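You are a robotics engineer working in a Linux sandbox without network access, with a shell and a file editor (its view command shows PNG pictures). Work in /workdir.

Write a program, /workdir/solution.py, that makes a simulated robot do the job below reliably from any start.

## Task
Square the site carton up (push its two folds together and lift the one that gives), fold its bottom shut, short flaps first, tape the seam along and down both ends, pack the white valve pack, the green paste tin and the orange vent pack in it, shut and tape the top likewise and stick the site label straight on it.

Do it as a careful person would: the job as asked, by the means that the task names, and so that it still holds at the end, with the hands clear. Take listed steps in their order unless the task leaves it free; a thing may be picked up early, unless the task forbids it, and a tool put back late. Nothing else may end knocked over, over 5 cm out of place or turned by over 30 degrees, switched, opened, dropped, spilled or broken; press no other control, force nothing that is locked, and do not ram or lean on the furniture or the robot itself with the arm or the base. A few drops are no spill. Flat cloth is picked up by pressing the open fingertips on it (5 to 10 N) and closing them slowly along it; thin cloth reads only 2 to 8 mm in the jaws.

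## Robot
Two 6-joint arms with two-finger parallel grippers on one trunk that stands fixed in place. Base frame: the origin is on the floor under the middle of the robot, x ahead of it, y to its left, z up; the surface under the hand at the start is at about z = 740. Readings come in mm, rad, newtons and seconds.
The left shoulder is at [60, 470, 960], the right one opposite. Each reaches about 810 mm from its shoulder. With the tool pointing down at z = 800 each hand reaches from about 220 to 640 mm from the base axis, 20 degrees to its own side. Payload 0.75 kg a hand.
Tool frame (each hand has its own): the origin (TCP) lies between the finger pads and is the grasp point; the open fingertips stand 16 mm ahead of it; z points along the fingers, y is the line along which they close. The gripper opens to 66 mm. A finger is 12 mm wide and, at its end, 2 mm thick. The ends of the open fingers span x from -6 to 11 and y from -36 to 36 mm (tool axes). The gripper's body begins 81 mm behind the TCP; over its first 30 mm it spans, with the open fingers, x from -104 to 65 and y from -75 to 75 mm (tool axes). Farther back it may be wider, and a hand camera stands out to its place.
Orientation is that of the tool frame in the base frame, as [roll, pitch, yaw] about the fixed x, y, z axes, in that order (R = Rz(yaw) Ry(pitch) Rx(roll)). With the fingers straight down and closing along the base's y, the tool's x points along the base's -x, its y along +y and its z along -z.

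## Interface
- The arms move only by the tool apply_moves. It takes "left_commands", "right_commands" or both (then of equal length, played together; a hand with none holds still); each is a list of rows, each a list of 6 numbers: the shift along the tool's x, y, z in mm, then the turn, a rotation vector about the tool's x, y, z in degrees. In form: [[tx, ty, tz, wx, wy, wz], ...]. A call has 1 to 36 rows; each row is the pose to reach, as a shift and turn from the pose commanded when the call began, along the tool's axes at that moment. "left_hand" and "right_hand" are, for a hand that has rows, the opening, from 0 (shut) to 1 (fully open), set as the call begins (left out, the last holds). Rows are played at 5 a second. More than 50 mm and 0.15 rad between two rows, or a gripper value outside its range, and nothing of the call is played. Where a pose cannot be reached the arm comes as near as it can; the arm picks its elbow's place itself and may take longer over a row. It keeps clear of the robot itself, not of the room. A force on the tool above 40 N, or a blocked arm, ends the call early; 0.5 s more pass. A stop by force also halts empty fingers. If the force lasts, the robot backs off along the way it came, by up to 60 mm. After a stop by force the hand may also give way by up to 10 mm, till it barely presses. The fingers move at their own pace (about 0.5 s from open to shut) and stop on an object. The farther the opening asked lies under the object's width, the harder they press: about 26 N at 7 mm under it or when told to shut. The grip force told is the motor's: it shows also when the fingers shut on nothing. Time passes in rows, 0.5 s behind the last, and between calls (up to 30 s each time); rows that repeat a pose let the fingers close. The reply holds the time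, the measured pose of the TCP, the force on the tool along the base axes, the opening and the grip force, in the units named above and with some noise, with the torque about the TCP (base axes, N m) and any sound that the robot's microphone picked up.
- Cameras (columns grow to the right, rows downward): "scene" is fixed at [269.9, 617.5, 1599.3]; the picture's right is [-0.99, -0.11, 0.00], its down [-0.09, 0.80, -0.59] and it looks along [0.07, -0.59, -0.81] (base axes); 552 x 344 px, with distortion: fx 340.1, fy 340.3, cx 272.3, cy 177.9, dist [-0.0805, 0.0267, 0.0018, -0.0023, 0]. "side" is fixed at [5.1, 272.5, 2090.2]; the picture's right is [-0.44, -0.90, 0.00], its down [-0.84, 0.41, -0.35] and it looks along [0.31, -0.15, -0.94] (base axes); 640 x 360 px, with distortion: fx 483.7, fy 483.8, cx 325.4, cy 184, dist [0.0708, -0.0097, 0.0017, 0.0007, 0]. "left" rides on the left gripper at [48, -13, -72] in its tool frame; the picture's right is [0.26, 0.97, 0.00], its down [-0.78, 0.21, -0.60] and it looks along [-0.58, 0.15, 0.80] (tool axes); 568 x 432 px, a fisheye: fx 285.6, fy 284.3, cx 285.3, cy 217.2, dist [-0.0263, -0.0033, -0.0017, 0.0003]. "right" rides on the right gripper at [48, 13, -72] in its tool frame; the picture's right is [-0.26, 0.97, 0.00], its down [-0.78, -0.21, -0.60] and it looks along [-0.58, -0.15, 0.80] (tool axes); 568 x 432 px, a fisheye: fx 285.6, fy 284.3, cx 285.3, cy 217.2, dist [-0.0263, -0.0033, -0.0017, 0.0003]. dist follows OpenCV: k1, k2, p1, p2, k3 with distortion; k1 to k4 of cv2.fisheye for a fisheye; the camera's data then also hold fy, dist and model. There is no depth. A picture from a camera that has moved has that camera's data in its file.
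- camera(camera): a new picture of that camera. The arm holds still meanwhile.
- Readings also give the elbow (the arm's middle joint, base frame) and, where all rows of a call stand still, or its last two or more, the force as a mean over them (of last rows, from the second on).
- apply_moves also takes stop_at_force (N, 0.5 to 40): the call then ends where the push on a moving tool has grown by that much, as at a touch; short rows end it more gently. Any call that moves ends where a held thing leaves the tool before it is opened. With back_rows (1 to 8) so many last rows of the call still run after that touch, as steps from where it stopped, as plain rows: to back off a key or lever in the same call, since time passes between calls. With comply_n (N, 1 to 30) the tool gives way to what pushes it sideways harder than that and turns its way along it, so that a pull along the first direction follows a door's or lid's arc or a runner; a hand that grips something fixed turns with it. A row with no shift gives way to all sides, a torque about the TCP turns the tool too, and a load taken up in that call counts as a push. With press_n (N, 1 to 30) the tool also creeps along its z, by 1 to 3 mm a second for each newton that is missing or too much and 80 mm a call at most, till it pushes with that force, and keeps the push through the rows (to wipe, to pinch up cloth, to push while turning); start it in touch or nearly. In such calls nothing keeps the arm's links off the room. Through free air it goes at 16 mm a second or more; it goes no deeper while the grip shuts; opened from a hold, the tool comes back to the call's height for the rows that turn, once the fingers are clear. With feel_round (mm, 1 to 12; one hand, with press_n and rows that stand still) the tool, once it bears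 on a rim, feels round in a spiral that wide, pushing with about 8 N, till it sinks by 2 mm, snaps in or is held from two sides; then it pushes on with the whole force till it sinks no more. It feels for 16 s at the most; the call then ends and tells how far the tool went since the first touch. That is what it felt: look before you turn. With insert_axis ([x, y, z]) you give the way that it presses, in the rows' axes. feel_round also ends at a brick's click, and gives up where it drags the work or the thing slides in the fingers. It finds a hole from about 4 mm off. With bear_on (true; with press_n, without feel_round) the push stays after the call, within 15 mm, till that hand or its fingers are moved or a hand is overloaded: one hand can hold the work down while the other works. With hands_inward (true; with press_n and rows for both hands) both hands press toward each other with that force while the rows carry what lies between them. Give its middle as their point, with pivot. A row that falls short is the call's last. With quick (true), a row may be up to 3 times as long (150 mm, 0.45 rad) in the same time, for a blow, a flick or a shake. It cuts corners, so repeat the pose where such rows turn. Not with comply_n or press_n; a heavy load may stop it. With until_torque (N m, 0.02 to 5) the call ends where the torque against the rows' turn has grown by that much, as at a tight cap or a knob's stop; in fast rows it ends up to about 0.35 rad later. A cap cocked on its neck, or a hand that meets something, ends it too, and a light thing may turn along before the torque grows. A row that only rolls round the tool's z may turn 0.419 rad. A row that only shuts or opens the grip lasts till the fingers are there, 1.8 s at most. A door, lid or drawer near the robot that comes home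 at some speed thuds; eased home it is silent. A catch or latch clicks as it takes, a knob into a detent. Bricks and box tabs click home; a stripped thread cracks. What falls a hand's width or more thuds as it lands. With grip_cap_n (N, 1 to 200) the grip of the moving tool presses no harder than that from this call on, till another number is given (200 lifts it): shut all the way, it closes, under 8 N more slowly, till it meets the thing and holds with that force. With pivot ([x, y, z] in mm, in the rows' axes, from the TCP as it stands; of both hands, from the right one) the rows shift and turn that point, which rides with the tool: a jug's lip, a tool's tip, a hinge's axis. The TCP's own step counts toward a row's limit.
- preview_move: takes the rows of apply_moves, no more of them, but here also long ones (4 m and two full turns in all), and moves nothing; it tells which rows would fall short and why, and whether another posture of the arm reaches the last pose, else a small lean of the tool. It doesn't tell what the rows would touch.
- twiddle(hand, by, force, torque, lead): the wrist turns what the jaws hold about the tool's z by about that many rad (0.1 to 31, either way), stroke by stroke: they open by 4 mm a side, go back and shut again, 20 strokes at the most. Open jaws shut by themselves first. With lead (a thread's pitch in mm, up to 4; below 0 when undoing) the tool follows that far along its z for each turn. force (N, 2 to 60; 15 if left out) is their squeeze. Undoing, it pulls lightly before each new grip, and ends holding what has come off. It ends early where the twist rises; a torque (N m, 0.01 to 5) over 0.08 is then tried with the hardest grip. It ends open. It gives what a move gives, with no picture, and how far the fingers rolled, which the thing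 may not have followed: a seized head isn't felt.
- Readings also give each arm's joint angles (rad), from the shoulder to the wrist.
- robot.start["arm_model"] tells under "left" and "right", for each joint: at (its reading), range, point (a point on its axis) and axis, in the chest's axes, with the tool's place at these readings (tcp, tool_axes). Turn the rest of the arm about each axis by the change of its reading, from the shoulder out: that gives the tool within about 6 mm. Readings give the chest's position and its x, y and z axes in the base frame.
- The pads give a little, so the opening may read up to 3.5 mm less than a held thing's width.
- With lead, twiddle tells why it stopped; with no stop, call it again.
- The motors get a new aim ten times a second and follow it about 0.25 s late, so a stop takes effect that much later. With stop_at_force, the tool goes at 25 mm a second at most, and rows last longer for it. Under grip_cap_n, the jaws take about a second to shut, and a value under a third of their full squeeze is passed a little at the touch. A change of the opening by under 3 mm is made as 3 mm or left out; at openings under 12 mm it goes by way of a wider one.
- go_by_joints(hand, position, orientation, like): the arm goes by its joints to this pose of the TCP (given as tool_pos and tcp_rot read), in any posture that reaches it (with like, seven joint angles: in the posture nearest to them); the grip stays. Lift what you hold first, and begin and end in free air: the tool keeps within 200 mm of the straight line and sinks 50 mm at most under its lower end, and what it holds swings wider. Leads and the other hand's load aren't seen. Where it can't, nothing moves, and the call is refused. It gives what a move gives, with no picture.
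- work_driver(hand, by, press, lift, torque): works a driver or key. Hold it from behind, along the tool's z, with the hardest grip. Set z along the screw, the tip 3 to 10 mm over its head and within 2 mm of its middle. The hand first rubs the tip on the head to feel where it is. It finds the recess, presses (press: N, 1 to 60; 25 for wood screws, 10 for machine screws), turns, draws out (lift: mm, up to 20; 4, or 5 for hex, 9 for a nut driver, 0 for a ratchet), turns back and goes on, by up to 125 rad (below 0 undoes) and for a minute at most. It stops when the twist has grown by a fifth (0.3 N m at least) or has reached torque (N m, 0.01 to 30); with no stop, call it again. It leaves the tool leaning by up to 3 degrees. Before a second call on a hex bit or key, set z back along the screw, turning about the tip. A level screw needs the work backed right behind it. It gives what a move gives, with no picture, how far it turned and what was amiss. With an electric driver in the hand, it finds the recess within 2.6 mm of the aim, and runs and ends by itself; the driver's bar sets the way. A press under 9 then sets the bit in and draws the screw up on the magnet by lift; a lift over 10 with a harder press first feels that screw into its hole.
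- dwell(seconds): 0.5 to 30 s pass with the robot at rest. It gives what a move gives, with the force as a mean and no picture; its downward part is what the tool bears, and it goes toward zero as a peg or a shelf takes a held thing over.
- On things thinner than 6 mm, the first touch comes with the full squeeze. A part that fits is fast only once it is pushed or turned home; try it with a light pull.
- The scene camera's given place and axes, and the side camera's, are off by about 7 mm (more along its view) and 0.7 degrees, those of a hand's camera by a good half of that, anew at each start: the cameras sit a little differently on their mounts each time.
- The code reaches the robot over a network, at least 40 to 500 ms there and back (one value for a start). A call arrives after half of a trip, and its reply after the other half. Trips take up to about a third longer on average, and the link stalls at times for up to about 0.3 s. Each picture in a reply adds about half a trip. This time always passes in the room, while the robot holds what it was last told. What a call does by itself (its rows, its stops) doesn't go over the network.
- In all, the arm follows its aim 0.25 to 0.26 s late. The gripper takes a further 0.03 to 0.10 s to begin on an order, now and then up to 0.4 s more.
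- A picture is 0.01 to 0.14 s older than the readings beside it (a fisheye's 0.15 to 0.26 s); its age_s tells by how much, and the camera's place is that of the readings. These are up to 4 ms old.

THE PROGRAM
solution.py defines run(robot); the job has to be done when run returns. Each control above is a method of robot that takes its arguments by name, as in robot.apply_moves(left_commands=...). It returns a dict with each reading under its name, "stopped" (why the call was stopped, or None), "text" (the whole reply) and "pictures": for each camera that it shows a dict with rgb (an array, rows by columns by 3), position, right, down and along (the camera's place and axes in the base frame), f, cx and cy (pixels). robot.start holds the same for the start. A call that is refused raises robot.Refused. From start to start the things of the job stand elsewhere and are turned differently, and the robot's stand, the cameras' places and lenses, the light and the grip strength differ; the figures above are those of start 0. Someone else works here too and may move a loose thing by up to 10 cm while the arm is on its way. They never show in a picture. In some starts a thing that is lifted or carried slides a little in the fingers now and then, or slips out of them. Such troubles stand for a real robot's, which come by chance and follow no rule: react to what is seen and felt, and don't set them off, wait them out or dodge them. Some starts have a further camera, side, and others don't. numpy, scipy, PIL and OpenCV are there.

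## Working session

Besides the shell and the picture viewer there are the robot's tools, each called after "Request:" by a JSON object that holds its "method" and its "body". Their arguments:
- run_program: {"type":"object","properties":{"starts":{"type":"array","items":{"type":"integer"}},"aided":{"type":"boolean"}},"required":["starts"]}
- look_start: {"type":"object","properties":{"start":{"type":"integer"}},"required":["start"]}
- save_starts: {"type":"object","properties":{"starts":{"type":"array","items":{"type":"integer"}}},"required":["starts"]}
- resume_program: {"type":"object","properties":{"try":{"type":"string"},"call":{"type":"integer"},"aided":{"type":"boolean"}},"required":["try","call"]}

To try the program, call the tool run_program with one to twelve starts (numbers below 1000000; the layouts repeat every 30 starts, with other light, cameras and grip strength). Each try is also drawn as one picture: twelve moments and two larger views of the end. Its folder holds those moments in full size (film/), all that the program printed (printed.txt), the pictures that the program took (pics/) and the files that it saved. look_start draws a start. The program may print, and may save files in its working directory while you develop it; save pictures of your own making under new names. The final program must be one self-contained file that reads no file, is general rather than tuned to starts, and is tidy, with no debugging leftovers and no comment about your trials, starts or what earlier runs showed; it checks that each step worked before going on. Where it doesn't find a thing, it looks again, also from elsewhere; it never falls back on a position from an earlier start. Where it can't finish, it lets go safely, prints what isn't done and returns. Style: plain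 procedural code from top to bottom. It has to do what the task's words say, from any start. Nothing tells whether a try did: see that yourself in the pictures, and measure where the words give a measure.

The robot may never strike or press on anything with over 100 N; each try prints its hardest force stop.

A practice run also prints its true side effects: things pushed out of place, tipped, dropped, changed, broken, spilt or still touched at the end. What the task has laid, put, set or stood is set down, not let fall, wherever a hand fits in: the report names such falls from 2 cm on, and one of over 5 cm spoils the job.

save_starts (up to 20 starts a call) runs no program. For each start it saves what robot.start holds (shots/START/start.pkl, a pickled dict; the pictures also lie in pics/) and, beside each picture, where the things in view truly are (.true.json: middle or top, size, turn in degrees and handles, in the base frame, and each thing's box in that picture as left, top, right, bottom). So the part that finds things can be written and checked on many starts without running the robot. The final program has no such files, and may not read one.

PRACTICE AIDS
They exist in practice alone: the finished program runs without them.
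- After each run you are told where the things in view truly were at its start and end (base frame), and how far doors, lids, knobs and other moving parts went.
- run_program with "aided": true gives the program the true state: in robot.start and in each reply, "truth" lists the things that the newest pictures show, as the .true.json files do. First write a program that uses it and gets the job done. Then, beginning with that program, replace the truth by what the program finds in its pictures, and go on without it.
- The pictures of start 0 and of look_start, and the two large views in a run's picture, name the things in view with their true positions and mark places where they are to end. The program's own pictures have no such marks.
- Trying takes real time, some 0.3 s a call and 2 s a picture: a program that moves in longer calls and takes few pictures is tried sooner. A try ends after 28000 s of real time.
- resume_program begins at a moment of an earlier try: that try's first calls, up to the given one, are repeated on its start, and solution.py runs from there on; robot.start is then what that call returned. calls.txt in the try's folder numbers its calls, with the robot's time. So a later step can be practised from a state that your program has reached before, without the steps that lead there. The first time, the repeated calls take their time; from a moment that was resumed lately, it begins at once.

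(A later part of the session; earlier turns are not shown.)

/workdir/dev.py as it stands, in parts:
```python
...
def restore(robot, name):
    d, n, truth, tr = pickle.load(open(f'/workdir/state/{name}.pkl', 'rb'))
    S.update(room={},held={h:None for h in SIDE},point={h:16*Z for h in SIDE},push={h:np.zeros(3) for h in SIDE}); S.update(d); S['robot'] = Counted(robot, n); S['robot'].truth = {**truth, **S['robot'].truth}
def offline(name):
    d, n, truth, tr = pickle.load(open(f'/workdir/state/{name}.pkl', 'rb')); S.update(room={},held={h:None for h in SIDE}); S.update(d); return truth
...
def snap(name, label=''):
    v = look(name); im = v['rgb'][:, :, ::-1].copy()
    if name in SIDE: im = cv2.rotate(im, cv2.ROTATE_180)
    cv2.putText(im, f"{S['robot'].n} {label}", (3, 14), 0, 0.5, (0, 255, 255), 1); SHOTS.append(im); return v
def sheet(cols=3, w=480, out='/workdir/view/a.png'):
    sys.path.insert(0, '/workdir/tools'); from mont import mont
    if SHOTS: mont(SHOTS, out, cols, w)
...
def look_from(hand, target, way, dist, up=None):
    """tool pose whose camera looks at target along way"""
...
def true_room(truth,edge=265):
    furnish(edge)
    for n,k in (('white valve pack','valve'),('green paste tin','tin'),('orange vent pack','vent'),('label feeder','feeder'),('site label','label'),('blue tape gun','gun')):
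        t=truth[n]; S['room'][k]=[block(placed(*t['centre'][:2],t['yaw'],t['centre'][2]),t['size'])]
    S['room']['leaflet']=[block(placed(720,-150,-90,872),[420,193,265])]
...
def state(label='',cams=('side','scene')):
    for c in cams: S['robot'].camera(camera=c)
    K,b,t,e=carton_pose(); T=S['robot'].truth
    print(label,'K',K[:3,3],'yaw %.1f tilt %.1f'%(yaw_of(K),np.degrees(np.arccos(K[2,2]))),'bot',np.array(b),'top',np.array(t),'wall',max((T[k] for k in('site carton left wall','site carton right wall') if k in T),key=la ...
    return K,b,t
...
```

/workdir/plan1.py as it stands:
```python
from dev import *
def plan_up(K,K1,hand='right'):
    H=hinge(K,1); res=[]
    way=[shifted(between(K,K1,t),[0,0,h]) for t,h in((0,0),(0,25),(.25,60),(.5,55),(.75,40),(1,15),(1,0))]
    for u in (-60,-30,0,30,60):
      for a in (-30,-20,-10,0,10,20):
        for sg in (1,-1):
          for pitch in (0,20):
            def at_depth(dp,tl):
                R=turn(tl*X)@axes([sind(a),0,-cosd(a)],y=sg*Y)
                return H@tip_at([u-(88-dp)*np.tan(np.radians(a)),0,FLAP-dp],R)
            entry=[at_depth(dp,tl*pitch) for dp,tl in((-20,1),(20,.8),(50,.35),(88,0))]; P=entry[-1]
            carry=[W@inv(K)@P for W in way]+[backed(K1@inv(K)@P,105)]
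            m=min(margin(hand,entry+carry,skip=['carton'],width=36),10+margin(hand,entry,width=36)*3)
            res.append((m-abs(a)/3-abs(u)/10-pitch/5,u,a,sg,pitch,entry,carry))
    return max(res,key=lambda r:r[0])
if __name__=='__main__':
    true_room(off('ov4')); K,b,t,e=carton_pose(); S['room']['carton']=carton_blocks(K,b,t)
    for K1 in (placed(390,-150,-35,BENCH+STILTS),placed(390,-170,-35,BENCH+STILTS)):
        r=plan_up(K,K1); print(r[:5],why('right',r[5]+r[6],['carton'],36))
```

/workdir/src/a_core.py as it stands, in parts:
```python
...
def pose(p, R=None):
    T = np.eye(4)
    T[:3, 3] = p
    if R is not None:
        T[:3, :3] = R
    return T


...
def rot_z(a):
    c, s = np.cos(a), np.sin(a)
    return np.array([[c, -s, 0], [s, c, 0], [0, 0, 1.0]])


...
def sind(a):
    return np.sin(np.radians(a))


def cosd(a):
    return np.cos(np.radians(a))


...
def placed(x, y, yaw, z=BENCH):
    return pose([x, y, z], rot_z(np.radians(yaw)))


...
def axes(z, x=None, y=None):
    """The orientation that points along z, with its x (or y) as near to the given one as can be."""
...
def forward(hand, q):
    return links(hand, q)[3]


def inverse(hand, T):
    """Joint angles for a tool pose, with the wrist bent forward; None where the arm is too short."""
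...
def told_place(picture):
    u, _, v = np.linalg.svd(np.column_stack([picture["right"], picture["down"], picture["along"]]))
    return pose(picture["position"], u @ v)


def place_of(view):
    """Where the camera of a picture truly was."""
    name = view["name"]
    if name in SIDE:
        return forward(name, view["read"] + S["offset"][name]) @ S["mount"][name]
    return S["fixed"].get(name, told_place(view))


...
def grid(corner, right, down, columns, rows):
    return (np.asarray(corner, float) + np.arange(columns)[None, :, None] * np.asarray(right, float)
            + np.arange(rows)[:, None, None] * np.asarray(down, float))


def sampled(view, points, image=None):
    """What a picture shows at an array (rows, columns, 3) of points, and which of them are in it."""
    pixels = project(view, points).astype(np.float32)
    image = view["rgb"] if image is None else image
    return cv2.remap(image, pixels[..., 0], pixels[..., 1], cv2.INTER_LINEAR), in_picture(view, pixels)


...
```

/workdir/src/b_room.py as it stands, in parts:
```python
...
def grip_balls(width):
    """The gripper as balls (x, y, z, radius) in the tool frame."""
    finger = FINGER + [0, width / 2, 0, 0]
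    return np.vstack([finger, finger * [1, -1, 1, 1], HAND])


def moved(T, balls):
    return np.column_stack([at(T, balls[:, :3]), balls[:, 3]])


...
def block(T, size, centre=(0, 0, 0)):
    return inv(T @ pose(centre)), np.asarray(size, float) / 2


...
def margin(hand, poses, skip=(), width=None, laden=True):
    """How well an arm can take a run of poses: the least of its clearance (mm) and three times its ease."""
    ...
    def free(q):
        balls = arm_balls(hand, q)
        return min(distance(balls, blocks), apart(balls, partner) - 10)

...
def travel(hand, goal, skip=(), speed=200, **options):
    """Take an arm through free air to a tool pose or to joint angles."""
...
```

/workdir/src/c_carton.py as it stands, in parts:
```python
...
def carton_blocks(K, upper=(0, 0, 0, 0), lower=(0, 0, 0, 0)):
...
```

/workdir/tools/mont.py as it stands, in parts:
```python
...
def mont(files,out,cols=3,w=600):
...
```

```bash
cd /workdir
cat > /tmp/c.py <<'E'
import sys; sys.path.insert(0,'/workdir')
from plan8 import *
off('fm4'); K=placed(0,0,0,792.75); bl=carton_blocks(K,lower=[90]*4); bl=[b for i,b in enumerate(bl) if i%3<2]
def item(sz): return np.array([[sx*(sz[0]/2-3),sy*(sz[1]/2-3),0,3] for sx in(-1,1) for sy in(-1,1)])
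for name,sz in(('valve',(95,48,38)),('tin',(45,45,36)),('vent',(60,42,32))):
  for tilt in(0,15,25,35,45):
    row=[]
    for yaw in(0,30,45,60,75,90):
        R=rot_z(np.radians(yaw))@axes([-sind(tilt),0,-cosd(tilt)],x=X)
        T=pose([0,0,747+5+sz[2]-4-tilt/8],R); B=np.vstack([moved(T,grip_balls(sz[1]+10)),moved(placed(0,0,yaw,770),item(sz))]); B=B[B[:,2]-B[:,3]<921]
        c=np.maximum(B[:,2]-921,0); r=np.sqrt(B[:,3]**2-c**2)
        wy=(B[:,1]+r).max()-(B[:,1]-r).min(); wx=(B[:,0]+r).max()-(B[:,0]-r).min(); row.append('%3.0f/%3.0f'%(150-wy,220-wx))
    print(name,tilt,*row)
E
python /tmp/c.py; python - <<'E'
import pickle
d=pickle.load(open('/workdir/shots/4/start.pkl','rb')); print([k for k in d]); print(d['text'][-900:])
E
```

```text
valve 0   0/ 40   6/ 44  -8/ 62 -26/ 76 -33/ 69 -30/ 70
valve 15   0/ 52   7/ 55   1/ 71 -15/ 77 -21/ 69 -18/ 70
valve 25   0/ 55   7/ 65   8/ 78  -5/ 77 -14/ 69 -15/ 70
valve 35   0/ 30   8/ 40 -10/ 60 -30/ 78 -40/ 70 -40/ 70
valve 45   0/-10  -4/  5 -40/ 30 -65/ 66 -79/ 70 -80/ 70
tin 0   0/ 40   6/ 44  -8/ 62 -26/ 76 -33/ 69 -30/ 70
tin 15   0/ 52   7/ 55   1/ 71 -15/ 77 -21/ 69 -18/ 70
tin 25   0/ 54   7/ 65   8/ 78  -5/ 77 -15/ 69 -16/ 70
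tin 35   0/ 43   8/ 56   5/ 75 -14/ 78 -25/ 70 -27/ 70
tin 45   0/ 15  -0/ 27 -21/ 49 -43/ 70 -55/ 70 -55/ 70
vent 0   0/ 40   6/ 44  -8/ 62 -26/ 76 -33/ 69 -30/ 70
vent 15   0/ 52   7/ 55   1/ 71 -15/ 77 -21/ 69 -18/ 70
vent 25   0/ 53   7/ 64   8/ 78  -6/ 77 -16/ 69 -17/ 70
vent 35   0/ 38   8/ 51   1/ 71 -19/ 78 -30/ 70 -32/ 70
vent 45   0/  7  -0/ 21 -25/ 45 -49/ 70 -62/ 70 -63/ 70
['stopped', 'text', 'clock', 'left_tool_pos', 'left_tcp_rot', 'left_force', 'left_moment', 'left_grip_width', 'left_finger_force', 'left_joint angles', 'left_elbow', 'right_tool_pos', 'right_tcp_rot', 'right_force', 'right_moment', 'right_grip_width', 'right_finger_force', 'right_joint angles', 'right_elbow', 'chest position', 'chest axes', 'pictures', 'arm_model']
clock: 0.0
left_tool_pos: [351.3, 226.1, 1025.3]
left_tcp_rot: [3.131, -0.012, 3.14]
left_force: [-0.1, -1.2, 0.1]
left_moment: [-0.01, 0.05, -0.01]
left_grip_width: 65.9
left_finger_force: 0.0
left_joint angles: [0.696, 0.084, 0.0, 1.583, 0.0, 1.491, 0.695]
left_elbow: [125.1, 415.9, 1254.0]
right_tool_pos: [270.1, -100.5, 1069.5]
right_tcp_rot: [-3.128, -0.009, -3.138]
right_force: [-0.5, 0.1, 0.2]
right_moment: [-0.01, -0.03, -0.02]
right_grip_width: 65.9
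right_finger_force: 0.1
right_joint angles: [1.052, 0.244, 0.0, 1.218, 0.002, 1.696, 1.049]
right_elbow: [123.9, -356.8, 1237.1]
chest position: [-0.1, 0.1, 960.1]
chest axes: [[1.0, 0.0, 0.0], [0.0, 1.0, 0.0], [0.0, 0.0, 1.0]]
```

View /workdir/view/a.png

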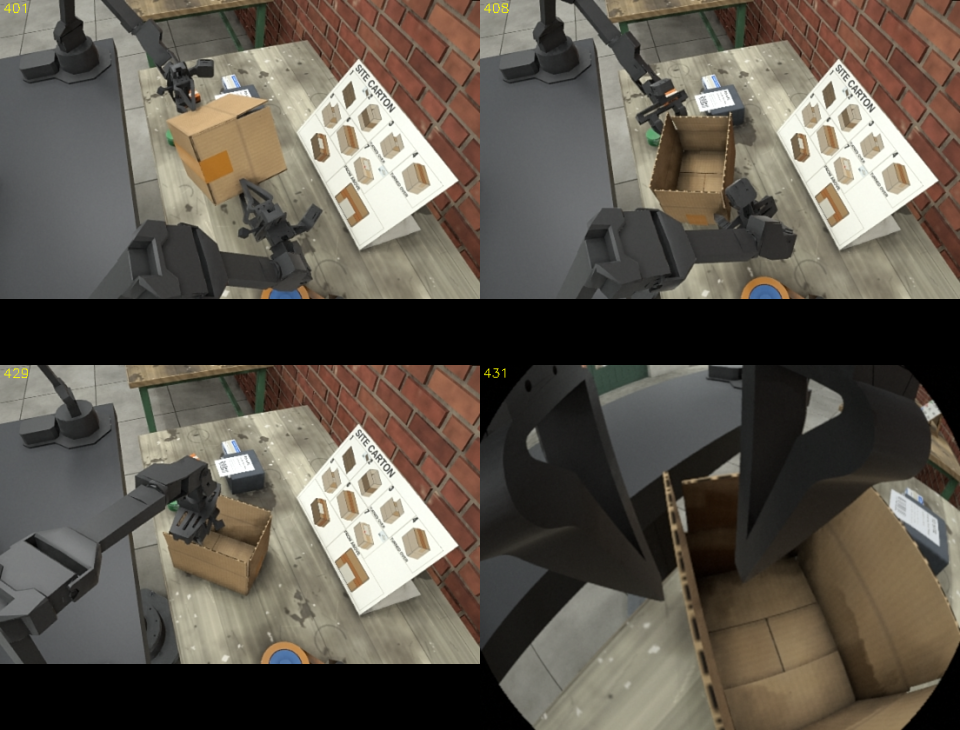

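```bash
cd /workdir
python - <<'E'
import json,glob
n=set()
for f in glob.glob('/workdir/shots/*/pics/*.true.json'):
    d=json.load(open(f)); n|={k for k in d}
    for t in d['things']:
        n.add(t['name']); n|={t['name']+':'+k for k in t if 'goal' in k or ('label' in t['name'])}
print(sorted(x for x in n if 'carton ' not in x))
E
cat > solution.py <<'E'
import sys; sys.path.insert(0,'/workdir')
from plan8 import *
def run(robot):
    restore(robot,'fm4'); L,R='left','right'
    K,b,t=state('start'); true_room(S['robot'].truth); S['room']['leaflet']=[block(placed(799,-190,-90,872),[420,193,265])]; S['room']['carton']=carton_blocks(K,b,t)
    def view(h,target,ways,d):
        for way in ways:
            q=look_from(h,target,way,d)
            if q is not None and margin(h,[forward(h,q)])>10: travel(h,q); snap(h); return
        print('no view',target)
    view(R,[740,-300,800],([1,0,-.6],[1,.2,-.8],[1,.3,-1]),170); travel(R,PARKED)
    view(L,[480,150,805],([.3,-1,-.15],[.3,-1,-.3],[.5,-1,-.4]),170)
    view(L,[490,150,805],([1,-.3,-.2],[1,-.5,-.3],[1,-.6,-.5]),170)
    view(L,[510,150,815],([.3,-.3,-1],[.5,-.5,-1]),190)
    sheet(2,568)
E
```

```text
['blue tape gun', 'green paste tin', 'label feeder', 'label feeder:box', 'label feeder:centre', 'label feeder:foot_top_z', 'label feeder:name', 'label feeder:size', 'label feeder:tilt', 'label feeder:yaw', 'orange vent pack', 'site carton', 'site label', 'site label:box', 'site label:centre', 'site label:foot_top_z', 'site label:name', 'site label:size', 'site label:tilt', 'site label:yaw', 'things', 'time_s', 'white valve pack']
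```

Request:
{"method": "resume_program", "body": {"try": "043_start4", "call": 431, "aided": true}}

```text
start 4: the program ran to its end; ended at 782 s after 14 calls; force stops 0; side effects: none; picture: runs/044_start4/film.png
truly, at the start (base frame, mm): site carton middle [415.0, -75.0, 742.0], turned -90.0 degrees; white valve pack middle [558.0, 272.0, 759.0], turned -89.0 degrees; site carton inside top [370.0, -75.0, 818.0], turned -90.0 degrees; green paste tin middle [315.0, 92.0, 758.0], turned 2.0 degrees; orange vent pack middle [402.0, 265.0, 756.0], turned -163.0 degrees; site label middle [530.0, 150.0, 815.0], turned -90.0 degrees; label feeder middle [556.0, 150.0, 777.0], turned -90.0 degrees; site carton left bottom flap middle [330.0, -40.0, 748.0], turned to 0.0 degrees (shut 90.0, open 0.0); site carton front bottom flap middle [326.0, -75.0, 742.0], turned to 0.0 degrees (shut 90.0, open 0.0); site carton back bottom flap middle [326.0, -225.0, 751.0], turned to 0.0 degrees (shut 90.0, open 0.0); site carton left wall middle [415.0, -40.0, 748.0], turned to 2.0 degrees (shut 90.0, open 0.0); site carton right bottom flap middle [330.0, -260.0, 744.0], turned to -0.0 degrees (shut 90.0, open 0.0); site carton back wall middle [415.0, -225.0, 751.0], turned to 178.0 degrees (shut 90.0, open 0.0); site carton right wall middle [415.0, -260.0, 744.0], turned to 2.0 degrees (shut 90.0, open 0.0); site carton left top flap middle [500.0, -40.0, 748.0], turned to 0.0 degrees (shut 90.0, open 0.0); site carton front top flap middle [504.0, -75.0, 742.0], turned to 0.0 degrees (shut 90.0, open 0.0)
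truly, at the end (base frame, mm): site carton middle [457.0, -72.0, 792.0], turned -40.0 degrees; white valve pack middle [558.0, 272.0, 759.0], turned -89.0 degrees; site carton inside top [407.0, -131.0, 748.0], turned -40.0 degrees; green paste tin middle [320.0, 102.0, 758.0], turned 10.0 degrees; orange vent pack middle [402.0, 265.0, 756.0], turned -163.0 degrees; site label middle [530.0, 151.0, 815.0], turned -91.0 degrees; label feeder middle [556.0, 151.0, 777.0], turned -91.0 degrees; site carton front top flap middle [457.0, -72.0, 881.0], turned to -0.0 degrees (shut 90.0, open 0.0); site carton left top flap middle [327.0, -64.0, 877.0], turned to 12.0 degrees (shut 90.0, open 0.0); site carton left wall middle [321.0, -59.0, 792.0], turned to 90.1 degrees (shut 90.0, open 0.0); site carton front bottom flap middle [432.0, -101.0, 742.0], turned to 90.1 degrees (shut 90.0, open 0.0); site carton left bottom flap middle [351.0, -83.0, 746.0], turned to 89.8 degrees (shut 90.0, open 0.0); blue tape gun middle [430.0, -486.0, 769.0], turned 11.0 degrees; site carton right top flap middle [493.0, -202.0, 877.0], turned to 0.3 degrees (shut 90.0, open 0.0); site carton back top flap middle [356.0, -192.0, 881.0], turned to -4.6 degrees (shut 90.0, open 0.0); site carton back bottom flap middle [382.0, -160.0, 742.0], turned to 90.1 degrees (shut 90.0, open 0.0)
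truly, parts that move: site carton left bottom flap turns from 90 (shut) to 0 (open) degrees: 0 at the start, 0 to 90 on the way, 89.8 at the end; site carton front bottom flap turns from 90 (shut) to 0 (open) degrees: 0 at the start, 0 to 90.2 on the way, 90.1 at the end; site carton back bottom flap turns from 90 (shut) to 0 (open) degrees: 0 at the start, 0 to 90.3 on the way, 90.1 at the end; site carton left wall turns from 90 (shut) to 0 (open) degrees: 2 at the start, 2 to 90.4 on the way, 90.1 at the end; site carton right bottom flap turns from 90 (shut) to 0 (open) degrees: -0 at the start, -0 to 90 on the way, 89.8 at the end; site carton back wall turns from 90 (shut) to 0 (open) degrees: 178 at the start, 89.6 to 178 on the way, 89.9 at the end; site carton right wall turns from 90 (shut) to 0 (open) degrees: 2 at the start, 2 to 90.4 on the way, 90.1 at the end; site carton left top flap turns from 90 (shut) to 0 (open) degrees: 0 at the start, 0 to 12 on the way, 12 at the end
start K [ 407.2 -130.5  792.5] yaw -39.9 tilt 179.9 bot [89.8 90.1 89.8 90.1] top [ 0.3 -4.6 12.  -0. ] wall 90.1 err 1 
no view [740, -300, 800]
```

View /workdir/view/a.png

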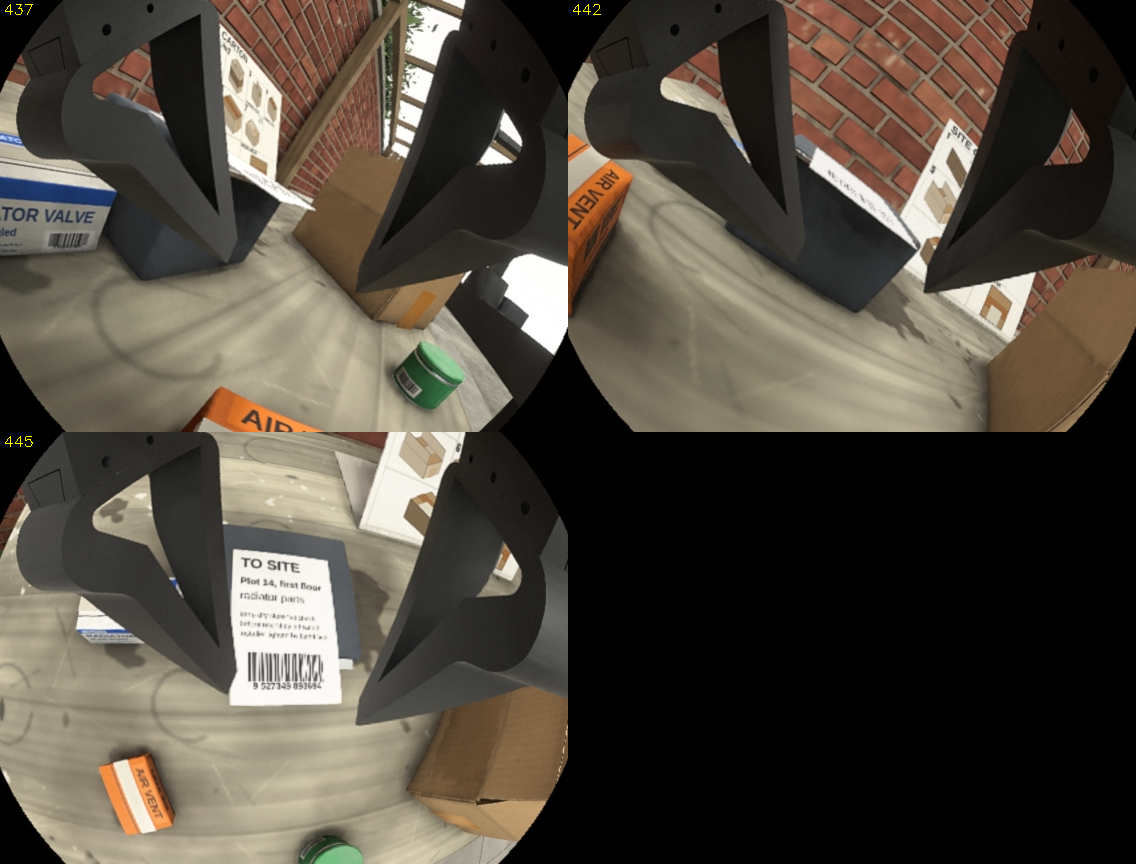

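```bash
cd /workdir && cat > /tmp/c.py <<'E'
import sys; sys.path.insert(0,'/workdir')
from dev import *
best=[]
for f in glob.glob('runs/*start4/pics/*.json'):
    if 'true' in f or not('left' in f or 'right' in f): continue
    d=json.load(open(f)); p=np.array(d['position']); t=np.array([745,-250,820.]); v=t-p
    if v@d['along']/np.linalg.norm(v)>.75: best.append((np.linalg.norm(v),f))
best.sort(); print(best[:4]); ims=[]
for _,f in best[:40:14]:
    d=json.load(open(f)); d['rgb']=cv2.imread(f[:-4]+'png'); d['place']=told_place(d); d.setdefault('f',d.get('fx'))
    u=np.array([134,0,265])/297.
    ims.append(sampled(d,grid(np.array([702,30,740])+u*300,-Y,-u,440,310))[0])
cv2.imwrite('view/a.png',np.hstack(ims))
E
python /tmp/c.py
```

```text
[(np.float64(365.3981116535771), 'runs/017_start4/pics/195_right.json'), (np.float64(377.0083686073825), 'runs/017_start4/pics/197_right.json'), (np.float64(377.1331197336028), 'runs/017_start4/pics/192_right.json'), (np.float64(387.4185720896715), 'runs/009_start4/pics/073_right.json')]
```

View /workdir/view/a.png

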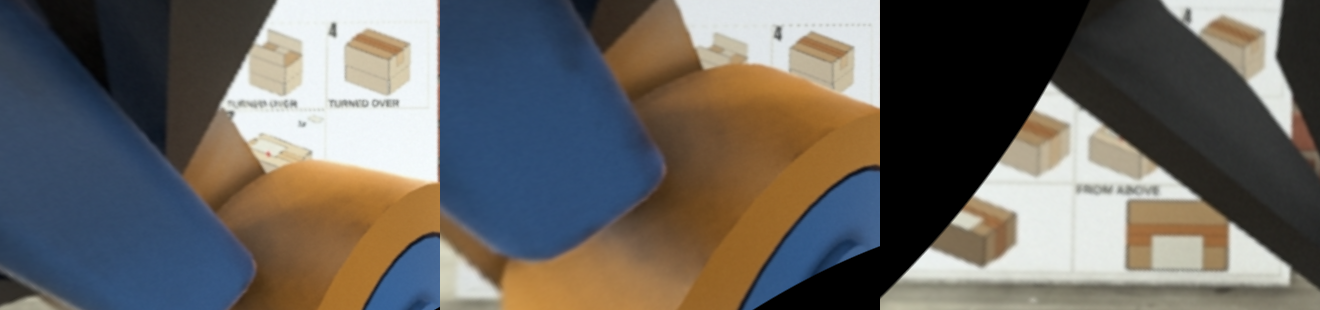

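```bash
cd /workdir
ls runs/007_start4/pics | grep -v json | tr '\n' ' '; cat > /tmp/c.py <<'E'
import sys; sys.path.insert(0,'/workdir')
from dev import *
offline('cal4'); V=[]
for f in sorted(glob.glob('runs/007_start4/pics/*.json')):
    if 'true' in f: continue
    d=json.load(open(f)); d['rgb']=cv2.imread(f[:-4]+'png')[:,:,::-1].copy(); d['name']=f.split('_')[-1][:-5]; d.setdefault('f',d.get('fx'))
    if d['name'] in SIDE: d['read']=inverse(d['name'],told_place(d)@inv(S['told_mount'][d['name']]))
    d['place']=place_of(d); V.append(d)
V=[v for v in V if v['name'] in SIDE][2:16]; pickle.dump(V,open('state/views4.pkl','wb'))
G=grid([900,600,BENCH],-3*Y,-3*X,480,245); ims=[]
for v in V:
    im,ok=sampled(v,G); im[~ok]=0; ims.append(im[:,:,::-1].copy()); print(v['name'],v['place'][:3,3].round(),v['place'][:3,2].round(1))
sys.path.insert(0,'tools'); from mont import mont; mont(ims,'view/a.png',4,380)
E
python /tmp/c.py
```

```text
000_left.png 000_right.png 000_scene.png 000_side.png 005_left.png 009_left.png 012_left.png 017_left.png 020_left.png 024_left.png 028_left.png 034_right.png 038_right.png 041_right.png 045_right.png 048_right.png 052_right.png 056_right.png 058_scene.png 059_side.png left [ 493.  541. 1042.] [-0.1 -0.5 -0.8]
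left [ 267.  103. 1038.] [ 0.5  0.3 -0.8]
left [ 377.  118. 1037.] [ 0.2 -0.1 -1. ]
left [514. 129. 966.] [-0.2  0.2 -1. ]
left [ 347.  120. 1052.] [ 0.   0.5 -0.8]
left [ 280.  461. 1039.] [ 0.5 -0.2 -0.8]
left [ 261.  553. 1046.] [ 0.5  0.3 -0.8]
right [ 489. -546. 1047.] [-0.1  0.6 -0.8]
right [ 265. -115. 1032.] [ 0.5 -0.3 -0.8]
right [ 380. -132. 1038.] [ 0.2  0.1 -1. ]
right [ 523. -145.  957.] [-0.3 -0.2 -0.9]
right [ 357. -138. 1045.] [-0.1 -0.6 -0.8]
right [ 284. -472. 1035.] [ 0.5  0.2 -0.8]
right [ 256. -553. 1047.] [ 0.5 -0.2 -0.8]
```

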